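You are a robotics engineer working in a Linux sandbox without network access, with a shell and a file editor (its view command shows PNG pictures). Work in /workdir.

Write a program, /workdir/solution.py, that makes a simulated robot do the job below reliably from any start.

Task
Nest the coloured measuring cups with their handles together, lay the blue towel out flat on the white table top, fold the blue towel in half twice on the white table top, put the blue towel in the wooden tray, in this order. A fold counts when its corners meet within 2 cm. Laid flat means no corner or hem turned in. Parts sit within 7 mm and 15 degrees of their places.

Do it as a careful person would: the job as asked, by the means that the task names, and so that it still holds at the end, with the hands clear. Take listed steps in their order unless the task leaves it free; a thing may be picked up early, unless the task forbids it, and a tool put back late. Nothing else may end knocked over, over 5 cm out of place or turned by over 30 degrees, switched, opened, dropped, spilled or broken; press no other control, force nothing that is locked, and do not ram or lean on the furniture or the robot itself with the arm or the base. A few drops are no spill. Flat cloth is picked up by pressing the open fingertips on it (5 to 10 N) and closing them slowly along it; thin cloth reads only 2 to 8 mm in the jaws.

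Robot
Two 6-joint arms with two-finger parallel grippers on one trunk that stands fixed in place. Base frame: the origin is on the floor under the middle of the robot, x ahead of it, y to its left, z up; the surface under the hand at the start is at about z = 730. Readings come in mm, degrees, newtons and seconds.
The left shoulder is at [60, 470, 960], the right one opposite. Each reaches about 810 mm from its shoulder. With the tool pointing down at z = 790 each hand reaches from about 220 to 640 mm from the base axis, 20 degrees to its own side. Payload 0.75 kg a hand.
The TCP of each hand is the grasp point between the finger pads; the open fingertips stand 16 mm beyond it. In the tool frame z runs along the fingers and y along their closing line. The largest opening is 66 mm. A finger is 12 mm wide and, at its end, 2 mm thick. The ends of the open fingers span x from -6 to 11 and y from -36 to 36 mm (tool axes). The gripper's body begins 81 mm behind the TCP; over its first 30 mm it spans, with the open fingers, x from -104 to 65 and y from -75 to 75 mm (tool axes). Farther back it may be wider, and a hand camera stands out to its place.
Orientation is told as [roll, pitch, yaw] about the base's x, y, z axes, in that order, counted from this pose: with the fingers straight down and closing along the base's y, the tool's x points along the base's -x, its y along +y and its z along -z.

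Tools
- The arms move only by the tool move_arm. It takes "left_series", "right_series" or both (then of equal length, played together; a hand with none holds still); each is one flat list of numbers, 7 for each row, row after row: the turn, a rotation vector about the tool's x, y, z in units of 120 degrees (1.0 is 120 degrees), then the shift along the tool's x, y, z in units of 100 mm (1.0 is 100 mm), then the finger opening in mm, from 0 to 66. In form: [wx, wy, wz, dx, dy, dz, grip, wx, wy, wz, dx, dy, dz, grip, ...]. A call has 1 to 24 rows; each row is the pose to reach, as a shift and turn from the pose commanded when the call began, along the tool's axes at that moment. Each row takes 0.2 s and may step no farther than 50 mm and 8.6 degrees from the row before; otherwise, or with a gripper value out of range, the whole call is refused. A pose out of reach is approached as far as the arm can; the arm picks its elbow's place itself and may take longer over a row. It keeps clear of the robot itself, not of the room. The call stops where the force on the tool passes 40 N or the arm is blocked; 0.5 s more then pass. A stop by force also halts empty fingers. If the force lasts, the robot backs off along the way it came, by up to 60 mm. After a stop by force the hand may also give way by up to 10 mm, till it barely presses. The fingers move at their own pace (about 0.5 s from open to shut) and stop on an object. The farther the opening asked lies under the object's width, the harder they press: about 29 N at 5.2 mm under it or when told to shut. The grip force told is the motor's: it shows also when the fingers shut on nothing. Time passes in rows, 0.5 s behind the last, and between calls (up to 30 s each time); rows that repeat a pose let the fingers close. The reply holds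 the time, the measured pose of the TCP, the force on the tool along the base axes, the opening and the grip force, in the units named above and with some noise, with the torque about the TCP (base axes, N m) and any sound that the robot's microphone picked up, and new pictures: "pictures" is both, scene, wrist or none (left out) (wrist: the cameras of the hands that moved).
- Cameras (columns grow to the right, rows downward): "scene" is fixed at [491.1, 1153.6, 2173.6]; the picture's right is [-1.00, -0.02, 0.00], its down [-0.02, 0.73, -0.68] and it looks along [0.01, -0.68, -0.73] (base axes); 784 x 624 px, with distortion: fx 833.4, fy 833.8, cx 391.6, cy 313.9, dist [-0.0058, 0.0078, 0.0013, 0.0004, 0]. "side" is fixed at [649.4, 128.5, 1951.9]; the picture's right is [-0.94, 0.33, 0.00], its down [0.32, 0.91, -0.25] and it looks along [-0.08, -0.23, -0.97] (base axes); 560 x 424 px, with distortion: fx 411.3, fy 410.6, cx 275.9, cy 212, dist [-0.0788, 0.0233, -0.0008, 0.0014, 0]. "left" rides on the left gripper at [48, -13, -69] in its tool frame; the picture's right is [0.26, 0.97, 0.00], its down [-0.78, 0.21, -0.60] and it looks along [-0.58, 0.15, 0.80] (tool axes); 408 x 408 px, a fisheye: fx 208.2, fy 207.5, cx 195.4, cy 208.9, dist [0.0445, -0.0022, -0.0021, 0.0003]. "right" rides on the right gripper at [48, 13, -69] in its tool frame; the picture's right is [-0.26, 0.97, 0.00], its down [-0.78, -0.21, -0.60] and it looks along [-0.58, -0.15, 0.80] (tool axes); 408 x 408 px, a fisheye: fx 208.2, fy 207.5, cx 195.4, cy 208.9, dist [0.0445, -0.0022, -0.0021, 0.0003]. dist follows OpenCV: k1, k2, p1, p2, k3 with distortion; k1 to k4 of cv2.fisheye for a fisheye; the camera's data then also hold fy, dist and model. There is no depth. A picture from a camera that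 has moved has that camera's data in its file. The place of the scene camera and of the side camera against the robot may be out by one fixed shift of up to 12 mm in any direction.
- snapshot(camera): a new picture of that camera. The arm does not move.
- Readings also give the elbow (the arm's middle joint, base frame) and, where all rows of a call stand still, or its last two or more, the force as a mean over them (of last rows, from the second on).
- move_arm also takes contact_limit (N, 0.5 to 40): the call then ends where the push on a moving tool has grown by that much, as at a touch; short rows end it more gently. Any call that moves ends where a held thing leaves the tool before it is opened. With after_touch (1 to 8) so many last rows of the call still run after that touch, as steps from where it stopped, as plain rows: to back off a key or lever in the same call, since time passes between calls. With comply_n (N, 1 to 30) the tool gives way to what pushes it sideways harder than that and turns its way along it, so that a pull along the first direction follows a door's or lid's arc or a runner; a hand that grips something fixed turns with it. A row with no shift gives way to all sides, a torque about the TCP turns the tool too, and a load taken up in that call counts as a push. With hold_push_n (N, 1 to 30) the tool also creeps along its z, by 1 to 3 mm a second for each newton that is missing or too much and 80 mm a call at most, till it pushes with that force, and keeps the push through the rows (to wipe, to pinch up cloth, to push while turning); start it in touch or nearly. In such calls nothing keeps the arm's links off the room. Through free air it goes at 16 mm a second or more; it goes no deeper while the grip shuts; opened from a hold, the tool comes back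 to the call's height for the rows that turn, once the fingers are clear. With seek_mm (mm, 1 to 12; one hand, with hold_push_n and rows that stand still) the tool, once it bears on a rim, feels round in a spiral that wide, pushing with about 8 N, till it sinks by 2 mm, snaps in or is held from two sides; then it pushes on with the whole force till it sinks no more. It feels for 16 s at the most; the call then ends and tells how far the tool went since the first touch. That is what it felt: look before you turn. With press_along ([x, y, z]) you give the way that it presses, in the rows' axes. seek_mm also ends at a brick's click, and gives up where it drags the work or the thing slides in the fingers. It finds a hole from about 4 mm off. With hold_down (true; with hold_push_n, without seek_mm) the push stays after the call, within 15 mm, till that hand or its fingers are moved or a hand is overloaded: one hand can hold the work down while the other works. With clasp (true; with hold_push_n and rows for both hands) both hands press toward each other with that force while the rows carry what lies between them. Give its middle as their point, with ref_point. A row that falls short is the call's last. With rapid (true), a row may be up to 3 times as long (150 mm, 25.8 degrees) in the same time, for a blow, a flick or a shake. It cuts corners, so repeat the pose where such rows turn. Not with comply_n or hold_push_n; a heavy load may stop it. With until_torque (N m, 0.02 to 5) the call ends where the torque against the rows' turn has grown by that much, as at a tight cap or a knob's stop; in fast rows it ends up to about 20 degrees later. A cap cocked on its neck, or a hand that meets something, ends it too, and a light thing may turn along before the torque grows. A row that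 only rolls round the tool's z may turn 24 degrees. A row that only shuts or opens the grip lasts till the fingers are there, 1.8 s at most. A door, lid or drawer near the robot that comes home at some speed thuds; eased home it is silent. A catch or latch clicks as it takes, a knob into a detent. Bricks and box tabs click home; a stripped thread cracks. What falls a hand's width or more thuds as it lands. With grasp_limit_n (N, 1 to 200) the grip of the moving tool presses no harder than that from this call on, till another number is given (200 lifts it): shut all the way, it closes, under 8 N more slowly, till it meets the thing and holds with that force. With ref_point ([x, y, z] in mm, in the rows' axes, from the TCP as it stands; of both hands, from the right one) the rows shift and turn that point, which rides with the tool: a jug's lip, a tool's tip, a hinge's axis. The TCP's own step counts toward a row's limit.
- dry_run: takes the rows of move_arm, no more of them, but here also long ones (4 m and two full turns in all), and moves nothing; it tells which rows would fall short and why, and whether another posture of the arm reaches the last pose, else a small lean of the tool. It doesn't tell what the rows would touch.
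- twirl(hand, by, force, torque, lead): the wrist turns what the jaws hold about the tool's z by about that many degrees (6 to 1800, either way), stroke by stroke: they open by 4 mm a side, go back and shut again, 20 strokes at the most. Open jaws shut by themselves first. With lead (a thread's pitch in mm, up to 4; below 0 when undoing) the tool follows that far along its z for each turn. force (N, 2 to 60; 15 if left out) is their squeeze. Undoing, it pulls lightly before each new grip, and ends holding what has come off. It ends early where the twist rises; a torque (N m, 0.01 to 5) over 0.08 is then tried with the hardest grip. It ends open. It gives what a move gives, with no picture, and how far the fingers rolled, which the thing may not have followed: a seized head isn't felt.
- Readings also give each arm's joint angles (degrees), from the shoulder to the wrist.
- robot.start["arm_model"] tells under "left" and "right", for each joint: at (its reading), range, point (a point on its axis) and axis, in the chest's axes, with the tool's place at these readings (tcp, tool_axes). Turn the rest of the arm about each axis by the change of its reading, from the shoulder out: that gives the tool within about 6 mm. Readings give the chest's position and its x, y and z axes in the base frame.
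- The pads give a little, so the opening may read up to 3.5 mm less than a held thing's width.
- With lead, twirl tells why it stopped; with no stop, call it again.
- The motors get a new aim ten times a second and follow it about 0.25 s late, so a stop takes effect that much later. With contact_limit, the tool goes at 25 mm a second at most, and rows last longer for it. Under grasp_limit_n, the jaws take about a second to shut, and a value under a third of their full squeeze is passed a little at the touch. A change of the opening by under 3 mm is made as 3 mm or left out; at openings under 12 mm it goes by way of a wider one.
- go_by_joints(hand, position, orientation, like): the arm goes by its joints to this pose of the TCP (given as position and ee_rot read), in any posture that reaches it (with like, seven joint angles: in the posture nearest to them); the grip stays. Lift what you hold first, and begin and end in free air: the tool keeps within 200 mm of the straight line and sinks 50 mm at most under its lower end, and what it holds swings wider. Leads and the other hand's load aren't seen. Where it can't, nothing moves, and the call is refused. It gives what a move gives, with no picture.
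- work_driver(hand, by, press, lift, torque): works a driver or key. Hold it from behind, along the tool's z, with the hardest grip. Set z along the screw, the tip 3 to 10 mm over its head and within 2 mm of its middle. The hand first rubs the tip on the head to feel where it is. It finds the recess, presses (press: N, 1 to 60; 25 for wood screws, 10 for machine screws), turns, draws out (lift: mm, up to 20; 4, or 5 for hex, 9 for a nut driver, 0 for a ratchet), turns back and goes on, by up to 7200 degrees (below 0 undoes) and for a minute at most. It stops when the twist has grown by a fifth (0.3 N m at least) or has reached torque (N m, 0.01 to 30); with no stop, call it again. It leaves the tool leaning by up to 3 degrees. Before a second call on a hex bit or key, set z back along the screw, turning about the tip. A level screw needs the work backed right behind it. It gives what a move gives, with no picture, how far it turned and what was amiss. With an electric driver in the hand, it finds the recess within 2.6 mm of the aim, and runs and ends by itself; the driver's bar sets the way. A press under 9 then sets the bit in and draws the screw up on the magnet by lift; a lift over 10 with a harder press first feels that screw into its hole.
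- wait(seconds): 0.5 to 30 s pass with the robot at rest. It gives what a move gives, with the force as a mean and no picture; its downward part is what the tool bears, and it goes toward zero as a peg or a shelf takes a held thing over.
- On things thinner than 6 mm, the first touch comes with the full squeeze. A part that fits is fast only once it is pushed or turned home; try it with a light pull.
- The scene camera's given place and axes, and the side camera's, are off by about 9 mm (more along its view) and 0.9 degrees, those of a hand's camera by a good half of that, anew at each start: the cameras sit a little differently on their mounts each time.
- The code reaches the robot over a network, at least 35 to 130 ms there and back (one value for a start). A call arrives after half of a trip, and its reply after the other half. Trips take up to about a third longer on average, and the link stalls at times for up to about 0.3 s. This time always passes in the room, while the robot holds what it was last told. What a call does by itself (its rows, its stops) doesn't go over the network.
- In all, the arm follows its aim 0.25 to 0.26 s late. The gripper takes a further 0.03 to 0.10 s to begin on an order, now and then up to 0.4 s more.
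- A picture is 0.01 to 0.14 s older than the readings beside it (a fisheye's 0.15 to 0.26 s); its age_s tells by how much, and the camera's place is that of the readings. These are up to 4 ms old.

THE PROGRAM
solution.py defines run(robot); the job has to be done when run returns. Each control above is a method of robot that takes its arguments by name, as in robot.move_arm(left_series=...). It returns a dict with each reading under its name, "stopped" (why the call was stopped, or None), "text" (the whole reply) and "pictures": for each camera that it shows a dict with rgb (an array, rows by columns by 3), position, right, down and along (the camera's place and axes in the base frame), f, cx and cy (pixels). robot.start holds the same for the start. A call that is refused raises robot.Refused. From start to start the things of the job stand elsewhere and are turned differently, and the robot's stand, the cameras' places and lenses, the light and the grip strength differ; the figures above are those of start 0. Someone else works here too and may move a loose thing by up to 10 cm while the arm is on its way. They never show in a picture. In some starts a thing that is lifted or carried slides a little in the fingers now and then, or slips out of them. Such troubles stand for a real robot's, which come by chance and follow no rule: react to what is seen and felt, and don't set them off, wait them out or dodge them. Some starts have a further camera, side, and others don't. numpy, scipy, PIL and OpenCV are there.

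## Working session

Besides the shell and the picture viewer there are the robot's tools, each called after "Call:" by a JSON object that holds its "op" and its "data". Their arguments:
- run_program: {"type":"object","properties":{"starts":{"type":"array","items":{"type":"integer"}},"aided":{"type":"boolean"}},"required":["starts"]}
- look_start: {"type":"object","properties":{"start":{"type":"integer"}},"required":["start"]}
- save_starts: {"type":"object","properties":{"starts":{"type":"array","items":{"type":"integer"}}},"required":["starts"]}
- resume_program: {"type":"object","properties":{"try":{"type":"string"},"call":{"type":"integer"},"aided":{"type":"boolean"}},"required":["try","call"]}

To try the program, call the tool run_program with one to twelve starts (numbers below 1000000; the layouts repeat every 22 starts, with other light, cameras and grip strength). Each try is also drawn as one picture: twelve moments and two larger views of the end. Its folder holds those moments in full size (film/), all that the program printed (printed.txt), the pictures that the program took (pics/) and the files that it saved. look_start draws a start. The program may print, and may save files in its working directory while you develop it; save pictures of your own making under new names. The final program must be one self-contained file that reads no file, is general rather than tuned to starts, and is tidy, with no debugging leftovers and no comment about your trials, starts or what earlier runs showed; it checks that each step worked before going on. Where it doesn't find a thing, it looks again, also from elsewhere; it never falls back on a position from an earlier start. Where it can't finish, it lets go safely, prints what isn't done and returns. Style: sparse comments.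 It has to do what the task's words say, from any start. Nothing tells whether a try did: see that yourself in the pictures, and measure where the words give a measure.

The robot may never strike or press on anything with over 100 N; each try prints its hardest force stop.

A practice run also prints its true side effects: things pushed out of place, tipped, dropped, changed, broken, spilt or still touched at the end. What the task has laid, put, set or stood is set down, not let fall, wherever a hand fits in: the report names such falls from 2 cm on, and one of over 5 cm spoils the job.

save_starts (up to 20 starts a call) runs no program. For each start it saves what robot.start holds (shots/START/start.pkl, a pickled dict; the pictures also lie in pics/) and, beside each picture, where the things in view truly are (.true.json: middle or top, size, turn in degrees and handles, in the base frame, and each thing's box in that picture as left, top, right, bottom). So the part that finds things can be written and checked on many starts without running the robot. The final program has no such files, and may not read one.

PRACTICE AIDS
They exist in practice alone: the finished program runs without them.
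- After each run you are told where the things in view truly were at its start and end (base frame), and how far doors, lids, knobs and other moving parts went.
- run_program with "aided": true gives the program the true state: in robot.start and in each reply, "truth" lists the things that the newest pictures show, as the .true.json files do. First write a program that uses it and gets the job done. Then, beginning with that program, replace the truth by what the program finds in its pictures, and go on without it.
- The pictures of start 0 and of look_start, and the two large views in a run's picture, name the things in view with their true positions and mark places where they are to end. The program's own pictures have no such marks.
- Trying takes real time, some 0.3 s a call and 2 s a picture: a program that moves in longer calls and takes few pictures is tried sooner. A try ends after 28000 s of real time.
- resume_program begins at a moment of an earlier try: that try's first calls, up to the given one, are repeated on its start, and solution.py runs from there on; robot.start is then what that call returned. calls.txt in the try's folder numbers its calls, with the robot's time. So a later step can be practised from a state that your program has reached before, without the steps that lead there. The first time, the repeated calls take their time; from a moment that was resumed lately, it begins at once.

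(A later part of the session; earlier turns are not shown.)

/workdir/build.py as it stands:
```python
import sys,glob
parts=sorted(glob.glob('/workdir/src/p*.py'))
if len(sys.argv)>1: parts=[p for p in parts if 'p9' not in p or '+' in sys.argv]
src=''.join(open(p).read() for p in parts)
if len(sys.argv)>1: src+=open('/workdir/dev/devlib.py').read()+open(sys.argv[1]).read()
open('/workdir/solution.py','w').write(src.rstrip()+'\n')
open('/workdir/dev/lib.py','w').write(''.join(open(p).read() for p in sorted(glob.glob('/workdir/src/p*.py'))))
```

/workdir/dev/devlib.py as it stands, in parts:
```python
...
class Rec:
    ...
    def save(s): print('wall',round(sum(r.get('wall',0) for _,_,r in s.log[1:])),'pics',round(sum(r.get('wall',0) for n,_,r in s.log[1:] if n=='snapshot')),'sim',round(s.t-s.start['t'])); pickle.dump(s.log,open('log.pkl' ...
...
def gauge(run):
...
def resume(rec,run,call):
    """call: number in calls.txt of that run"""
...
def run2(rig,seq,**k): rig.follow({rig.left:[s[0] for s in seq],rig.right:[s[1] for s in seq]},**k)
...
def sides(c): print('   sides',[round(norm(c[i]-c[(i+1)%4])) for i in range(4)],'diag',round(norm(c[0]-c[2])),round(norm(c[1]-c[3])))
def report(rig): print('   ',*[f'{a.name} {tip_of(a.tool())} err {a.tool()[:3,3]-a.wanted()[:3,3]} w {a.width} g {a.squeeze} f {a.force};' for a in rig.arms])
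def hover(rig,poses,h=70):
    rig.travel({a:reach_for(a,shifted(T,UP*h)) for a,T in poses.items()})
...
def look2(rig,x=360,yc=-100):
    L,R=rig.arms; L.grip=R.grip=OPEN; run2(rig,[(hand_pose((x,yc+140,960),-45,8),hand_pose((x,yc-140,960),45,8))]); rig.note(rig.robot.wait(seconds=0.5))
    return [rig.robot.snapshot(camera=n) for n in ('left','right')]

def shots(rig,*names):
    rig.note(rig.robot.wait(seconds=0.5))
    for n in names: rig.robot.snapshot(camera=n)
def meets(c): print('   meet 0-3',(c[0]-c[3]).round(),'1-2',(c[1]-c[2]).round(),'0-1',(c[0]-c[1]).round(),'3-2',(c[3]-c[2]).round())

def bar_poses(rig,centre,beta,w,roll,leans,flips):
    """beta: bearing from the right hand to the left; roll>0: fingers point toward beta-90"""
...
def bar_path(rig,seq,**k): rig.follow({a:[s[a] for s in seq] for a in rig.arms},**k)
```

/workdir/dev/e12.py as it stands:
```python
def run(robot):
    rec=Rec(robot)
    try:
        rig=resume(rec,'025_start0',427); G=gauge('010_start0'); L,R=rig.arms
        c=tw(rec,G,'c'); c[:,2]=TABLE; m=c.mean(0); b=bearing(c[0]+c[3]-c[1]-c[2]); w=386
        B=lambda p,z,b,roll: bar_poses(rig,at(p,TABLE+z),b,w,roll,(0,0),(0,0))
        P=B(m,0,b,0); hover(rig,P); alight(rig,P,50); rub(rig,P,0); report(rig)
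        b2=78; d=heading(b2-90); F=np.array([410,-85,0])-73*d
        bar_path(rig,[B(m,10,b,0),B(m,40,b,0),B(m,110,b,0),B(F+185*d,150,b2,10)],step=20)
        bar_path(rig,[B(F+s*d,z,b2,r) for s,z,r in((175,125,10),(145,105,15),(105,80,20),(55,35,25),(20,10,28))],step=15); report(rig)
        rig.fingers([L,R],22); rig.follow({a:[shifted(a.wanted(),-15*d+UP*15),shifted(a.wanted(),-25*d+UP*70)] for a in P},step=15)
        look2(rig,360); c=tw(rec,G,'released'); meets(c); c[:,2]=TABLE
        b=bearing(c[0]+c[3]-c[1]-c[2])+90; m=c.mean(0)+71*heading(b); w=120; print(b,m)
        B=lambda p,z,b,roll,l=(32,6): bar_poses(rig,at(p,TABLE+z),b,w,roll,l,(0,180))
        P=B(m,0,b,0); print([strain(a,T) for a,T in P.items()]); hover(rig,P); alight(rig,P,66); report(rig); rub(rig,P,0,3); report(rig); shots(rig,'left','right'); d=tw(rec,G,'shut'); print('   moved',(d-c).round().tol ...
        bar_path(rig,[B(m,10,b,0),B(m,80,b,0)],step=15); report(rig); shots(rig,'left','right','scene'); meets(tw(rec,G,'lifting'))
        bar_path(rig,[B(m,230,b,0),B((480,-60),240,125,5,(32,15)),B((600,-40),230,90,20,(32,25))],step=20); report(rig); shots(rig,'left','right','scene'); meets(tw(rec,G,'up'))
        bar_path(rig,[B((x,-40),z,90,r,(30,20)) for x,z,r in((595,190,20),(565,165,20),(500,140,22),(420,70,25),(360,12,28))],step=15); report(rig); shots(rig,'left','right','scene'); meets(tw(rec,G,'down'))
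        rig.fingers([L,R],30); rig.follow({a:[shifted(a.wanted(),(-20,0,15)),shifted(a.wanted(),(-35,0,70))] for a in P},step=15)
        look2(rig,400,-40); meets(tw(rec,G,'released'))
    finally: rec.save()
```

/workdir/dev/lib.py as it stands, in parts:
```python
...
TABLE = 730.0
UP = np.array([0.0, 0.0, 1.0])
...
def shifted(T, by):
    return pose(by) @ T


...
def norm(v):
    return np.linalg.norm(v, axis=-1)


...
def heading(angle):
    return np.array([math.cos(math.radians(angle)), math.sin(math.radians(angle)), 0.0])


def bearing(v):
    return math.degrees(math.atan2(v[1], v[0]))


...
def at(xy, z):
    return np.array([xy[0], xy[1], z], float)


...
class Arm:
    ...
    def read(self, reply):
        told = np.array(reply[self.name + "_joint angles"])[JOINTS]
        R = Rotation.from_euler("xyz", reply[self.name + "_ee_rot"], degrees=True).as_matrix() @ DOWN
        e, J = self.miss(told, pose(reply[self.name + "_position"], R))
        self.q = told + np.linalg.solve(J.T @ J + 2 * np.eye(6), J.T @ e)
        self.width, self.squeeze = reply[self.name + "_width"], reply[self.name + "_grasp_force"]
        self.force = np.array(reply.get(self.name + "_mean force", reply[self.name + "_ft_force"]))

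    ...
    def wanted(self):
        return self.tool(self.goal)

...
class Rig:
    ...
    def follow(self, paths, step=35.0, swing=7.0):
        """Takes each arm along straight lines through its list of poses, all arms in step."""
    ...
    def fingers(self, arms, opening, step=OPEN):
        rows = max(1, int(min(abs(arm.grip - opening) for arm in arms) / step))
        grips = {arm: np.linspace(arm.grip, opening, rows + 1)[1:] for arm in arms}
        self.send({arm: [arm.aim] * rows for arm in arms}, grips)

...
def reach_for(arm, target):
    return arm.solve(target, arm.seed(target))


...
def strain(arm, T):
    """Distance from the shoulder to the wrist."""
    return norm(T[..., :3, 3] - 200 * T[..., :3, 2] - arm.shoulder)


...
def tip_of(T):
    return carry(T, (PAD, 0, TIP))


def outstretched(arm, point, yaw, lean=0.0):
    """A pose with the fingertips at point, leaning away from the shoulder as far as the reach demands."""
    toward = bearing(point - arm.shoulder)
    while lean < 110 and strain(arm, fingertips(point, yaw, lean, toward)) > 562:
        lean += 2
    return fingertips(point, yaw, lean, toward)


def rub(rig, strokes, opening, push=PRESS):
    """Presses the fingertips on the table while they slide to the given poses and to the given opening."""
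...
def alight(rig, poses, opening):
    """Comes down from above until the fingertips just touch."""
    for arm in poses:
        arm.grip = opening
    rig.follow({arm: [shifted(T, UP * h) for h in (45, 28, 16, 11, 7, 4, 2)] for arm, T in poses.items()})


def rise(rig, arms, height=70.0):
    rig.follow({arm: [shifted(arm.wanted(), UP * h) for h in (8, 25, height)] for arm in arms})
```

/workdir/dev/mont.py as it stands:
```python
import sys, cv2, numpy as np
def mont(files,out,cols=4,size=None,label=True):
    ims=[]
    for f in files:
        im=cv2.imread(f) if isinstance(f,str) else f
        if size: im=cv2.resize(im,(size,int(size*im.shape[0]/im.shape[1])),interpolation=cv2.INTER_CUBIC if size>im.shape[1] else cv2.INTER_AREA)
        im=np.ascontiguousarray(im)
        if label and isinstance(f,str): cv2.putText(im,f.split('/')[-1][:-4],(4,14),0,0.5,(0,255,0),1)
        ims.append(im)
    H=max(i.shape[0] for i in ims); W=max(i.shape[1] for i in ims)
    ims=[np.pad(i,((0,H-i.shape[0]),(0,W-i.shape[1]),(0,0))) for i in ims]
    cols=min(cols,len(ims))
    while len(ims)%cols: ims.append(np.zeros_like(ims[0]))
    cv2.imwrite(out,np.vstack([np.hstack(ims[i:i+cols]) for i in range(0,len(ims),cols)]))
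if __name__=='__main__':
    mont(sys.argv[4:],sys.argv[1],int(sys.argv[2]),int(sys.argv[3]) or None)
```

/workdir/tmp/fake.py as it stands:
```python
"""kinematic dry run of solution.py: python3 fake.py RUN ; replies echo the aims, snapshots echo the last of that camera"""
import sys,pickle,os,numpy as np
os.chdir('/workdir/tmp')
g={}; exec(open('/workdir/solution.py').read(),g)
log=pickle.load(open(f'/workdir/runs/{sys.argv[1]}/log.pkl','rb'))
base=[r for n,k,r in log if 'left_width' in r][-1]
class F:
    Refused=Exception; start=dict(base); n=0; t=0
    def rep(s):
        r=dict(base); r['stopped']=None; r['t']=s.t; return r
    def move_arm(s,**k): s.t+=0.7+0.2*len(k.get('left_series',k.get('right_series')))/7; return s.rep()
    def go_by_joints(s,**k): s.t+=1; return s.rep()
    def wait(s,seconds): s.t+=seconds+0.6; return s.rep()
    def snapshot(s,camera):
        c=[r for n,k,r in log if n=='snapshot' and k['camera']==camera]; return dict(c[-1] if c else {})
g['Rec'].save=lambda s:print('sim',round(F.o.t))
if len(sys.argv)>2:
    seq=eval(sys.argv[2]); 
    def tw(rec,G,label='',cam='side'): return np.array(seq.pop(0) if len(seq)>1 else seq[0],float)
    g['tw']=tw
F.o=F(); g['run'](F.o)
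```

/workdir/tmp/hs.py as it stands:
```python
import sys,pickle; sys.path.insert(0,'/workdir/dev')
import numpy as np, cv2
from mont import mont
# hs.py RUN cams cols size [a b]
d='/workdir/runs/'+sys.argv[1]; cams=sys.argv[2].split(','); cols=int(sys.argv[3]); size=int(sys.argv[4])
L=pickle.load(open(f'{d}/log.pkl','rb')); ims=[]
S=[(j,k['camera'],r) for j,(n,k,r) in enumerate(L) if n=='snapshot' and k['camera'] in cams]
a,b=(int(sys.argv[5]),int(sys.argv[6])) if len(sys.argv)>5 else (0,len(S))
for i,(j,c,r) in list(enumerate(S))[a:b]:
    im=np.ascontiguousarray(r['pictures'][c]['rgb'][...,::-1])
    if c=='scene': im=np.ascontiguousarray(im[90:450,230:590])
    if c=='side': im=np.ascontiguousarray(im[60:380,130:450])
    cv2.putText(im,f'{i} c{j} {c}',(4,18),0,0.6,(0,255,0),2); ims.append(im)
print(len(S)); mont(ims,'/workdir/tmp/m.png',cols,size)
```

```bash
cd /workdir; sed -i 's/B=lambda p,z,b,roll,l=(32,6): bar_poses(rig,at(p,TABLE+z),b,w,roll,l,(0,180))/B=lambda p,z,b,roll,l=(32,6): bar_poses(rig,at(p,TABLE+z),b,w,roll,l,(0,0))/' dev/e12.py; python3 build.py dev/e12.py; python3 tmp/fake.py 025_start0 "[[[570, 119, 731], [577, -309, 731], [284, -315, 734], [279, 116, 731]],[[526,110,731],[436,-310,731],[436,-310,731],[526,110,731]]]" 2>&1 | grep -v meet| cut -c1-100 | tail -12; python3 - <<'EOF'
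import sys; sys.path.insert(0,'tmp'); from vl import *
exec(open('dev/devlib.py').read())
class X: pass
rig=resume(X(),'025_start0',427); L,R=rig.arms
for fl in (0,180):
  for p,z,b,r,l in (((410,-85),0,168,0,(32,6)),((600,-40),230,90,20,(32,25)),((420,-40),70,90,25,(30,20)),((360,-40),12,90,28,(30,20))):
    P=bar_poses(rig,at(p,TABLE+z),b,120,r,l,(0,fl)); print(fl,[(reach_for(a,T),round(bearing(-T[:3,0])),(T[:3,3]-200*T[:3,2]).round()) for a,T in P.items()])
EOF
```

```text
    left [359.5  39.9 945.3] err [-65.1 -53.7 215.5] w 65.8 g 0.0 f [-5.1  7.2 -1.9]; right [ 357.3 
    left [359.5  39.9 945.3] err [-31.4 -74.2 207.2] w 65.8 g 0.0 f [-5.1  7.2 -1.9]; right [ 357.3 
167.9052429229879 [411.6 -85.1 730. ]
[np.float64(552.4879468841626), np.float64(566.0750574575146)]
    left [359.5  39.9 945.3] err [ 12.3 110.9 211.2] w 65.8 g 0.0 f [-5.1  7.2 -1.9]; right [ 357.3 
    left [359.5  39.9 945.3] err [ 12.2 110.9 213.2] w 65.8 g 0.0 f [-5.1  7.2 -1.9]; right [ 357.3 
   moved [[0.0, 0.0, 1.0], [0.0, 0.0, 1.0], [0.0, 0.0, 1.0], [0.0, 0.0, 1.0]]
    left [359.5  39.9 945.3] err [ 12.2 110.9 133.2] w 65.8 g 0.0 f [-5.1  7.2 -1.9]; right [ 357.3 
    left [359.5  39.9 945.3] err [-231.8   11.7  -13.4] w 65.8 g 0.0 f [-5.1  7.2 -1.9]; right [ 357
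    left [359.5  39.9 945.3] err [  7.6  14.5 203.1] w 65.8 g 0.0 f [-5.1  7.2 -1.9]; right [ 357.3 
sim 56
0 [(array([ 69.9,  58.7,  61.2, -34.6,  46.8,  83.8]), -12, array([242., -49., 916.])), (array([  39.4,   59. ,   54. ,    8.9,   69.6, -132.3]), 168, array([ 488., -102.,  944.]))]
0 [(array([ 34.3,  42.3,  55.5,  30.3,  35.2, -75.1]), -110, array([ 506.,  156., 1101.])), (array([ 29.2,  38.6,  55.3,  19.5,  51.7, -73.4]), 101, array([ 519., -197., 1136.]))]
0 [(array([ 50.1,  34.5,  97.7,  12. ,   7.8, -51.7]), -104, array([340., 125., 972.])), (array([ 46.2,  27.7, 107.2,  -9.7,  13. , -38. ]), 99, array([ 334., -171.,  985.]))]
0 [(array([  57.7,   38.4,  107.5, -135.2,    5.7,   99.9]), -105, array([271., 125., 910.])), (array([  54.4,   32.2,  117.5, -103.3,    9.3,   62. ]), 100, array([ 264., -171.,  923.]))]
180 [(array([ 69.9,  58.7,  61.2, -34.6,  46.8,  83.8]), -12, array([242., -49., 916.])), (array([39. , 59.9, 52.3,  8.9, 70.5, 47.3]), -12, array([ 493., -103.,  944.]))]
180 [(array([ 34.3,  42.3,  55.5,  30.3,  35.2, -75.1]), -110, array([ 506.,  156., 1101.])), (array([ 28.8,  39. ,  54.6,  19.5,  53.1, 106.5]), -79, array([ 523., -200., 1136.]))]
180 [(array([ 50.1,  34.5,  97.7,  12. ,   7.8, -51.7]), -104, array([340., 125., 972.])), (array([ 45.6,  27.5, 107.9,  -8.8,  12.2, 140.6]), -81, array([ 334., -176.,  984.]))]
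180 [(array([  57.7,   38.4,  107.5, -135.2,    5.7,   99.9]), -105, array([271., 125., 910.])), (None, -80, array([ 265., -176.,  921.]))]
```

```bash
cd /workdir; python3 - <<'EOF'
p='dev/e12.py'; s=open(p).read()
s=s.replace("l,(0,0))\n        P=B(m,0,b,0); print([","l,(0,180))\n        P=B(m,0,b,0); print([")
a=s.index("        bar_path(rig,[B(m,230"); b=s.index("        look2(rig,400,-40)")
s=s[:a]+'''        d=heading(45); E=np.array([400,-100,0])
        bar_path(rig,[B(m,230,b,0),B(E+225*d,225,135,25,(32,8))],step=20); report(rig); shots(rig,'left','right','scene'); meets(tw(rec,G,'up'))
        bar_path(rig,[B(E+s*d,z,135,r,(32,8)) for s,z,r in((220,190,25),(195,165,25),(135,140,25),(60,70,25),(0,12,28))],step=15); report(rig); shots(rig,'left','right','scene'); meets(tw(rec,G,'down'))
        rig.fingers([L,R],30); rig.follow({a:[shifted(a.wanted(),-20*d+UP*15),shifted(a.wanted(),-30*d+UP*70)] for a in P},step=15)
'''+s[b:]
open(p,'w').write(s)
EOF
python3 build.py dev/e12.py; python3 tmp/fake.py 025_start0 "[[[570, 119, 731], [577, -309, 731], [284, -315, 734], [279, 116, 731]],[[526,110,731],[436,-310,731],[436,-310,731],[526,110,731]]]" 2>&1 | grep -v meet| cut -c1-100 | tail -4
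```

```text
    left [359.5  39.9 945.3] err [ 12.2 110.9 133.2] w 65.8 g 0.0 f [-5.1  7.2 -1.9]; right [ 357.3 
    left [359.5  39.9 945.3] err [-148.   -60.9  -10.2] w 65.8 g 0.0 f [-5.1  7.2 -1.9]; right [ 357
    left [359.5  39.9 945.3] err [ 11.7  98.8 203.1] w 65.8 g 0.0 f [-5.1  7.2 -1.9]; right [ 357.3 
sim 54
```

Call:
{"op": "resume_program", "data": {"try": "025_start0", "call": 427, "aided": true}}

```text
start 0: the program ran to its end; ended at 660 s after 45 calls; force stops 0; side effects: none; picture: runs/033_start0/film.png
truly, at the start (base frame, mm): plastic measure middle [636.0, 111.0, 753.0], turned 6.0 degrees; plastic measure middle [681.0, -105.0, 753.0], turned 37.0 degrees; plastic measure middle [308.0, 231.0, 753.0], turned -155.0 degrees; plastic measure middle [350.0, 98.0, 752.0], turned 174.0 degrees; plastic measure middle [545.0, 270.0, 752.0], turned 146.0 degrees; plastic measure middle [519.0, -9.0, 752.0], turned -3.0 degrees; plastic measure middle [337.0, -41.0, 751.0], turned 172.0 degrees; blue towel middle [505.0, -223.0, 758.0], its own corners [[544.0, -225.0, 731.0], [477.0, -349.0, 731.0], [553.0, -265.0, 731.0], [487.0, -93.0, 731.0]], 18% lying open; white table top top [595.0, -190.0, 730.0], turned 90.0 degrees; wooden tray top [555.0, -499.0, 736.0], turned -93.0 degrees
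truly, at the end (base frame, mm): plastic measure middle [452.0, 262.0, 753.0], turned 81.0 degrees; plastic measure middle [448.0, 263.0, 757.0], turned 85.0 degrees; plastic measure middle [450.0, 265.0, 761.0], turned 82.0 degrees; plastic measure middle [452.0, 267.0, 764.0], turned 79.0 degrees; plastic measure middle [452.0, 270.0, 768.0], turned 79.0 degrees; plastic measure middle [453.0, 270.0, 771.0], turned 79.0 degrees; plastic measure middle [451.0, 272.0, 775.0], turned 81.0 degrees; blue towel middle [466.0, -22.0, 736.0], its own corners [[598.0, -34.0, 731.0], [529.0, -23.0, 731.0], [549.0, 36.0, 731.0], [547.0, 68.0, 747.0]], 31% lying open; white table top top [595.0, -190.0, 730.0], turned 90.0 degrees; wooden tray top [555.0, -499.0, 736.0], turned -93.0 degrees; wooden tray middle [555.0, -499.0, 745.0], turned -93.0 degrees
28 [[570, 119, 731], [577, -309, 731], [284, -315, 734], [279, 116, 731]] open 1.0 top 738.0 
    left [425.4  94.1 732. ] err [ 0.7 -1.7  2. ] w 3.1 g 6.1 f [ 0.5 -2.3 17.1]; right [ 432.1 -288.7  733.2] err [2.2 1.3 3.2] w 3.1 g 8.7 f [-0.7  0.7 18.4];
    left [396.8 115.2 737.5] err [-1.4  0.4 -2.5] w 2.9 g 5.3 f [ 1.8 -1.6  1.6]; right [ 318.8 -261.3  742.7] err [0.8 1.3 2.7] w 2.6 g 7.0 f [1.4 0.9 2.4];
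released call 440 [[530, 111, 732], [442, -312, 732], [439, -313, 731], [527, 113, 731]] open 0.52 top 743.0 
   meet 0-3 [ 3. -2.  1.] 1-2 [3. 1. 1.] 0-1 [ 88. 423.   0.] 3-2 [ 88. 426.   0.]
168.25548460283125 [414.7 -86.  730. ]
[np.float64(555.2811757592928), np.float64(571.3015559750976)]
    left [355.9 -75.5 736.2] err [ 0.  -1.6  1. ] w 66.0 g 0.0 f [-2.8  8.8  4.6]; right [475.  -96.6 735. ] err [1.5 1.6 2.4] w 66.0 g 0.0 f [-5.8 -4.2  3.5];
    left [356.2 -74.8 736. ] err [ 0.3 -0.9  2.8] w 3.1 g 29.2 f [-0.1  2.4  6.7]; right [474.  -98.1 735.3] err [0.5 0.1 4.7] w 11.2 g 29.0 f [-6.7 -5.3  2.2];
shut call 447 [[532, 82, 731], [443, -294, 732], [440, -295, 731], [527, 87, 731]] open 0.47 top 751.0 
   moved [[2.0, -29.0, 1.0], [1.0, 18.0, 2.0], [1.0, 18.0, 1.0], [0.0, -26.0, 1.0]]
    left [355.3 -74.2 813. ] err [-0.6 -0.4 -0.1] w 3.1 g 29.2 f [-0.4  0.5 -4. ]; right [474.2 -99.3 809.8] err [ 0.9 -0.9 -0.8] w 11.2 g 28.7 f [ 0.6  0.2 -3.6];
lifting call 453 [[534, 42, 731], [446, -264, 732], [443, -265, 731], [527, 51, 731]] open 0.4 top 828.0 
   meet 0-3 [ 7. -9.  0.] 1-2 [3. 1. 1.] 0-1 [ 87. 306.  -1.] 3-2 [ 83. 316.   0.]
    left [514.6 100.8 954.8] err [-1.   0.1 -3. ] w 3.1 g 29.0 f [ 5.4 -7.1  1. ]; right [599.2  17.6 953.9] err [-1.7  1.4 -1.5] w 11.2 g 29.4 f [-8.4 -5.4  0.1];
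up call 459 [[618, -3, 776], [601, 12, 753], [538, 33, 731], [546, 69, 731]] open 0.08 top 969.0 
   meet 0-3 [ 72. -72.  45.] 1-2 [ 63. -21.  22.] 0-1 [ 17. -15.  23.] 3-2 [ 8. 36.  0.]
    left [357.3 -58.7 745.5] err [ 0.8 -0.1  0.7] w 3.1 g 28.8 f [-3.3  8.2  2.5]; right [ 441.9 -142.7  740.6] err [-0.1  0.1 -2.1] w 11.2 g 29.3 f [1.7 0.9 0.4];
down call 465 [[594, -33, 731], [525, -22, 731], [545, 37, 731], [543, 69, 746]] open 0.3 top 761.0 
   meet 0-3 [  51. -102.  -15.] 1-2 [-20. -59.   0.] 0-1 [ 69. -11.   0.] 3-2 [-2. 32. 15.]
released call 472 [[594, -33, 731], [525, -22, 731], [545, 37, 731], [543, 69, 747]] open 0.31 top 761.0 
   meet 0-3 [  51. -102.  -16.] 1-2 [-20. -59.   0.] 0-1 [ 69. -11.   0.] 3-2 [-2. 32. 16.]
wall 337 pics 34 sim 73
```

```bash
cd /workdir; python3 tmp/hs.py 033_start0 left,right,scene 5 330 2 15
```

```text
15
```

View /workdir/tmp/m.png

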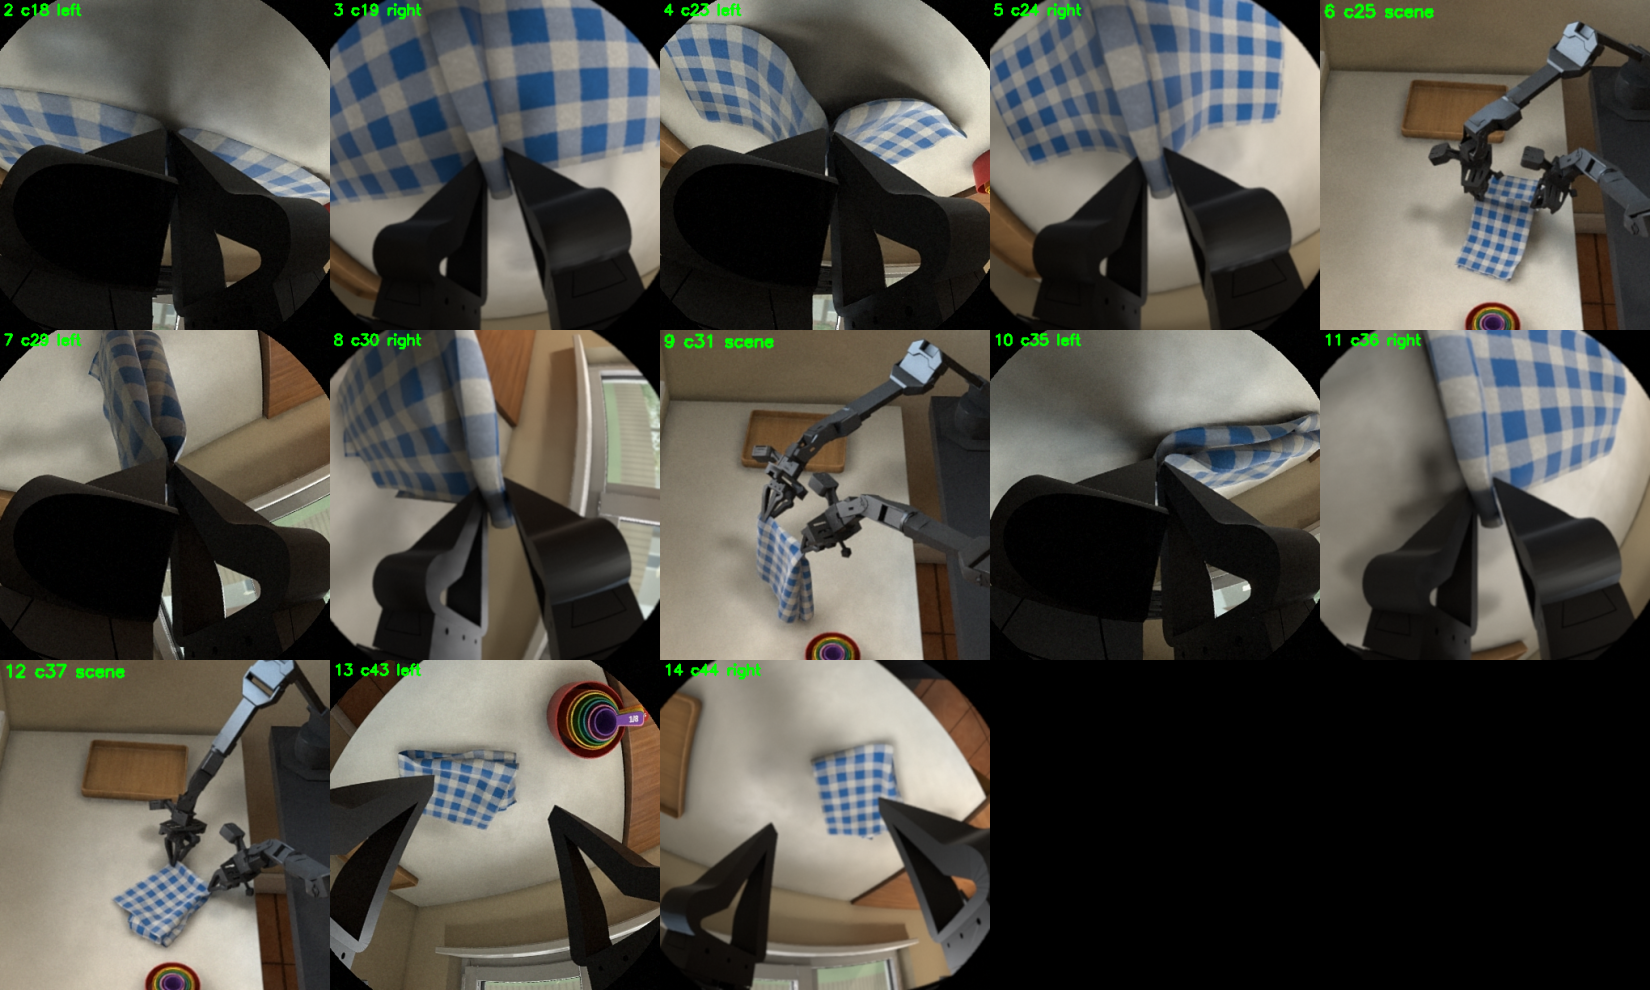

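```bash
cd /workdir; cat > dev/e13.py <<'EOF'

def run(robot):
    rec=Rec(robot)
    try:
        rig=resume(rec,'033_start0',440); G=gauge('010_start0'); L,R=rig.arms
        c=tw(rec,G,'c'); c[:,2]=TABLE
        b=bearing(c[0]+c[3]-c[1]-c[2])+90; m=c.mean(0)+75*heading(b); w=112; print(b,m)
        B=lambda p,z,b,roll,l=(34,6): bar_poses(rig,at(p,TABLE+z),b,w,roll,l,(0,180))
        P=B(m,0,b,0); hover(rig,P); alight(rig,P,66); rub(rig,P,24,3); d=tw(rec,G,'first'); print('   moved',(d-c).round().tolist())
        rig.follow({a:[shifted(T,UP*h) for h in (8,11)] for a,T in P.items()}); rig.fingers([L,R],48); rig.follow({a:[shifted(T,UP*h) for h in (8,5,3,2)] for a,T in P.items()}); shots(rig,'right')
        rub(rig,P,0,3); report(rig); shots(rig,'right'); d=tw(rec,G,'shut'); print('   moved',(d-c).round().tolist())
        d=heading(45); E=np.array([400,-100,0])
        bar_path(rig,[B(m,10,b,0),B(m,80,b,0),B(m,200,b,0),B(E+225*d,215,135,25,(32,8))],step=20); report(rig); shots(rig,'left','right','scene'); meets(tw(rec,G,'up'))
        bar_path(rig,[B(E+s*d,z,135,r,(32,8)) for s,z,r in((220,180,25),(195,150,25),(135,125,25),(60,65,25),(0,12,28))],step=15); report(rig); shots(rig,'left','right','scene'); meets(tw(rec,G,'down'))
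        rig.fingers([L,R],30); rig.follow({a:[shifted(a.wanted(),-25*d+UP*15),shifted(a.wanted(),-40*d+UP*70)] for a in P},step=15)
        look2(rig,400,-40); meets(tw(rec,G,'released'))
    finally: rec.save()
EOF
python3 build.py dev/e13.py; python3 tmp/fake.py 033_start0 "[[[530, 111, 732], [442, -312, 732], [439, -313, 731], [527, 113, 731]]]" 2>&1 | grep -v meet| cut -c1-100 | tail -2
```

```text
    left [399.5  99.1 946.5] err [ 48.9 160.8 204.3] w 66.0 g 0.0 f [-0.5 -0.3 -3.5]; right [ 399.2 
sim 36
```

Call:
{"op": "resume_program", "data": {"try": "033_start0", "call": 440, "aided": true}}

```text
start 0: the program ran to its end; ended at 661 s after 36 calls; force stops 0; side effects: none; picture: runs/034_start0/film.png
truly, at the start (base frame, mm): plastic measure middle [636.0, 111.0, 753.0], turned 6.0 degrees; plastic measure middle [681.0, -105.0, 753.0], turned 37.0 degrees; plastic measure middle [308.0, 231.0, 753.0], turned -155.0 degrees; plastic measure middle [350.0, 98.0, 752.0], turned 174.0 degrees; plastic measure middle [545.0, 270.0, 752.0], turned 146.0 degrees; plastic measure middle [519.0, -9.0, 752.0], turned -3.0 degrees; plastic measure middle [337.0, -41.0, 751.0], turned 172.0 degrees; blue towel middle [505.0, -223.0, 758.0], its own corners [[544.0, -225.0, 731.0], [477.0, -349.0, 731.0], [553.0, -265.0, 731.0], [487.0, -93.0, 731.0]], 18% lying open; white table top top [595.0, -190.0, 730.0], turned 90.0 degrees; wooden tray top [555.0, -499.0, 736.0], turned -93.0 degrees
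truly, at the end (base frame, mm): plastic measure middle [452.0, 262.0, 753.0], turned 81.0 degrees; plastic measure middle [448.0, 263.0, 757.0], turned 85.0 degrees; plastic measure middle [450.0, 265.0, 761.0], turned 82.0 degrees; plastic measure middle [452.0, 267.0, 764.0], turned 79.0 degrees; plastic measure middle [452.0, 270.0, 768.0], turned 79.0 degrees; plastic measure middle [453.0, 270.0, 771.0], turned 79.0 degrees; plastic measure middle [451.0, 272.0, 775.0], turned 81.0 degrees; blue towel middle [461.0, -50.0, 735.0], its own corners [[589.0, -52.0, 731.0], [534.0, -21.0, 737.0], [570.0, 5.0, 748.0], [585.0, -47.0, 731.0]], 30% lying open; white table top top [595.0, -190.0, 730.0], turned 90.0 degrees; wooden tray top [555.0, -499.0, 736.0], turned -93.0 degrees; wooden tray middle [555.0, -499.0, 745.0], turned -93.0 degrees
c call 441 [[530, 111, 732], [442, -312, 732], [439, -313, 731], [527, 113, 731]] open 0.52 top 743.0 
168.25548460283125 [410.8 -85.2 730. ]
first call 445 [[527, 88, 732], [448, -291, 732], [445, -291, 731], [524, 90, 731]] open 0.47 top 751.0 
   moved [[-3.0, -23.0, 2.0], [6.0, 21.0, 2.0], [6.0, 22.0, 1.0], [-3.0, -23.0, 1.0]]
STOP stopped in row 9 (right hand): the held thing left the tool;
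    left [356.5 -75.7 736. ] err [ 0.5 -1.8  2.6] w 3.1 g 29.3 f [-1.1  3.3  9.1]; right [467.5 -93.9 734.1] err [1.8 2.6 3.5] w 4.4 g 29.0 f [ 1.5  1.2 12.3];
shut call 457 [[531, 59, 732], [442, -278, 732], [440, -279, 731], [528, 61, 731]] open 0.43 top 766.0 
   moved [[1.0, -52.0, 2.0], [1.0, 34.0, 2.0], [2.0, 34.0, 1.0], [1.0, -52.0, 1.0]]
    left [518.   97.8 946.1] err [-0.5  0.  -1.7] w 2.9 g 28.7 f [ 7.1 -6.6  0.2]; right [596.2  19.2 944.3] err [-2.   0.2 -1.1] w 4.2 g 29.7 f [-7.8 -6.3  0.2];
up call 463 [[634, 1, 797], [592, 26, 747], [594, 25, 745], [631, 0, 784]] open 0.08 top 970.0 
   meet 0-3 [ 3.  1. 13.] 1-2 [-2.  1.  2.] 0-1 [ 42. -25.  50.] 3-2 [ 37. -25.  39.]
    left [359.8 -60.4 744.7] err [ 0.5  1.  -0. ] w 2.9 g 28.8 f [-2.4  8.5  3.9]; right [ 440.  -138.6  740.3] err [ 0.7  1.4 -2.4] w 4.9 g 29.3 f [3.2 3.4 2.6];
down call 469 [[584, -51, 731], [529, -20, 737], [566, 6, 748], [581, -46, 731]] open 0.28 top 768.0 
   meet 0-3 [ 3. -5.  0.] 1-2 [-37. -26. -11.] 0-1 [ 55. -31.  -6.] 3-2 [ 15. -52. -17.]
released call 476 [[585, -51, 731], [530, -20, 737], [566, 6, 748], [581, -46, 731]] open 0.3 top 752.0 
   meet 0-3 [ 4. -5.  0.] 1-2 [-36. -26. -11.] 0-1 [ 55. -31.  -6.] 3-2 [ 15. -52. -17.]
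wall 147 pics 18 sim 45
```

```bash
cd /workdir; python3 tmp/hs.py 034_start0 left,right,scene 5 330
```

```text
10
```

View /workdir/tmp/m.png

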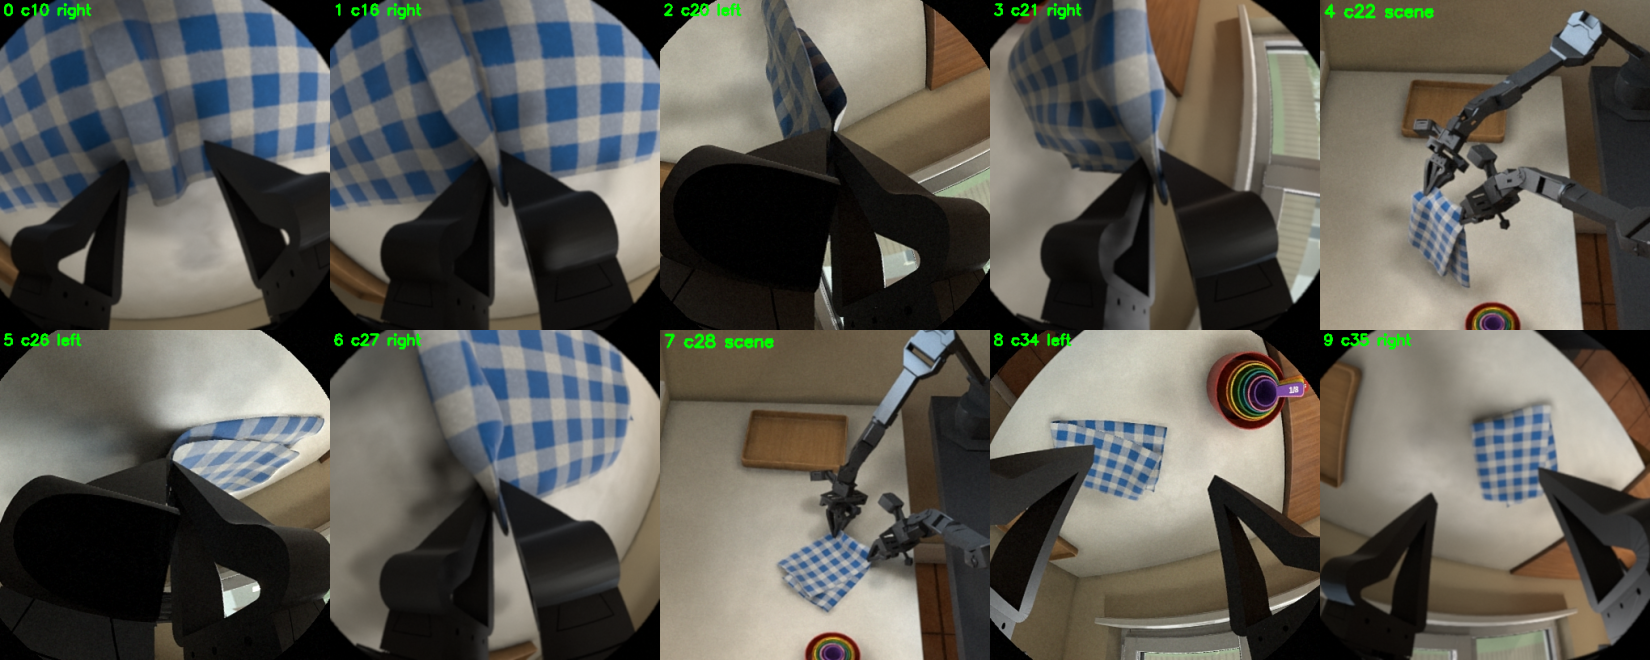

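```bash
cd /workdir; cat > dev/e14.py <<'EOF'

def run(robot):
    rec=Rec(robot)
    try:
        rig=resume(rec,'025_start0',415); G=gauge('010_start0'); L,R=rig.arms
        w=norm(tip_of(L.wanted())-tip_of(R.wanted())); th=8; d=heading(-th); n=heading(90-th); H=np.array([440,-90,0])-146*d
        def pr(s,z): return [outstretched(a,H+s*d+k*w/2*n+UP*(TABLE+z),-k*45-th) for a,k in ((L,1),(R,-1))]
        run2(rig,[pr(375,310)]); run2(rig,[pr(*p) for p in ((369,255),(349,242),(279,235),(159,135),(54,30),(41,3))],step=20)
        rub(rig,{L:shifted(L.wanted(),-25*heading(-45-th)),R:shifted(R.wanted(),-25*heading(45-th))},55,5); rise(rig,[L,R])
        look2(rig); c=tw(rec,G,'flat'); sides(c); c[:,2]=TABLE
        m=c.mean(0); b=bearing(c[2]+c[3]-c[0]-c[1]); w=252
        B=lambda p,z,b,roll,l: bar_poses(rig,at(p,TABLE+z),b,w,roll,l,(0,180))
        l=(33,-28); P=B(m,0,b,0,l); print([strain(a,T) for a,T in P.items()]); hover(rig,P); alight(rig,P,50); rub(rig,P,0); report(rig); e=tw(rec,G,'shut'); print('   moved',(e-c).round().tolist())
        b2=82; d=heading(b2-90); F=np.array([335,-72,0]); l2=(10,-5)
        bar_path(rig,[B(m,10,b,0,l),B(m,40,b,0,l),B(m,215,b,0,l),B(F+190*d,225,125,10,(25,-15)),B(F+255*d,220,b2,15,l2)],step=20); report(rig); shots(rig,'scene'); meets(tw(rec,G,'up'))
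        bar_path(rig,[B(F+s*d,z,b2,r,l2) for s,z,r in((250,188,15),(220,165,15),(160,140,20),(75,65,25),(20,10,28))],step=15); report(rig)
        rig.fingers([L,R],22); rig.follow({a:[shifted(a.wanted(),-15*d+UP*15),shifted(a.wanted(),-25*d+UP*70)] for a in P},step=15)
        look2(rig,400,-70); c=tw(rec,G,'released'); meets(c)
    finally: rec.save()
EOF
python3 build.py dev/e14.py; python3 tmp/fake.py 025_start0 "[[[614,103,731],[555,-323,731],[266,-283,731],[325,143,731]]]" 2>&1 | grep -v meet| cut -c1-100 | tail -4
```

```text
  File "<string>", line 1177, in run
  File "<string>", line 1161, in bar_path
  File "<string>", line 345, in follow
Trouble: the right hand cannot reach [ 385. -208.  809.]
```

```bash
cd /workdir; ls; ls src dev tmp | head -120; wc -l src/*.py dev/devlib.py; cat build.py
```

```text
build.py
dev
pics
runs
shots
solution.py
src
start0
tmp
dev:
base0.py
cam0.py
cup0.py
devlib.py
e1.py
e10.py
e11.py
e12.py
e13.py
e14.py
e2.py
e3.py
e4.py
e5.py
e6.py
e7.py
e8.py
e9.py
exp_base.py
kin0.py
lib.py
mont.py

src:
p1_geom.py
p2_arm.py
p3_sight.py
p4_cups.py
p6_hands.py

tmp:
an1.py
an2.py
an3.py
c1.py
c2.py
cal1.py
cal2.py
cal3.py
col.py
dry.py
f2.py
f3.py
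fake.py
fing.py
fr.py
g1.pkl
g1.py
g2.py
g3.py
hs.py
lg.py
m.png
ov0.png
ov1.png
ov2.png
ov3.png
overview.py
rect.py
snaps.py
t1.py
t2.py
t3.py
t4.py
t5.py
vl.py
z.png
z2.png
z3.png
zoom.py
  151 src/p1_geom.py
  231 src/p2_arm.py
  307 src/p3_sight.py
  252 src/p4_cups.py
   53 src/p6_hands.py
  167 dev/devlib.py
 1161 total
import sys,glob
parts=sorted(glob.glob('/workdir/src/p*.py'))
if len(sys.argv)>1: parts=[p for p in parts if 'p9' not in p or '+' in sys.argv]
src=''.join(open(p).read() for p in parts)
if len(sys.argv)>1: src+=open('/workdir/dev/devlib.py').read()+open(sys.argv[1]).read()
open('/workdir/solution.py','w').write(src.rstrip()+'\n')
open('/workdir/dev/lib.py','w').write(''.join(open(p).read() for p in sorted(glob.glob('/workdir/src/p*.py'))))
```

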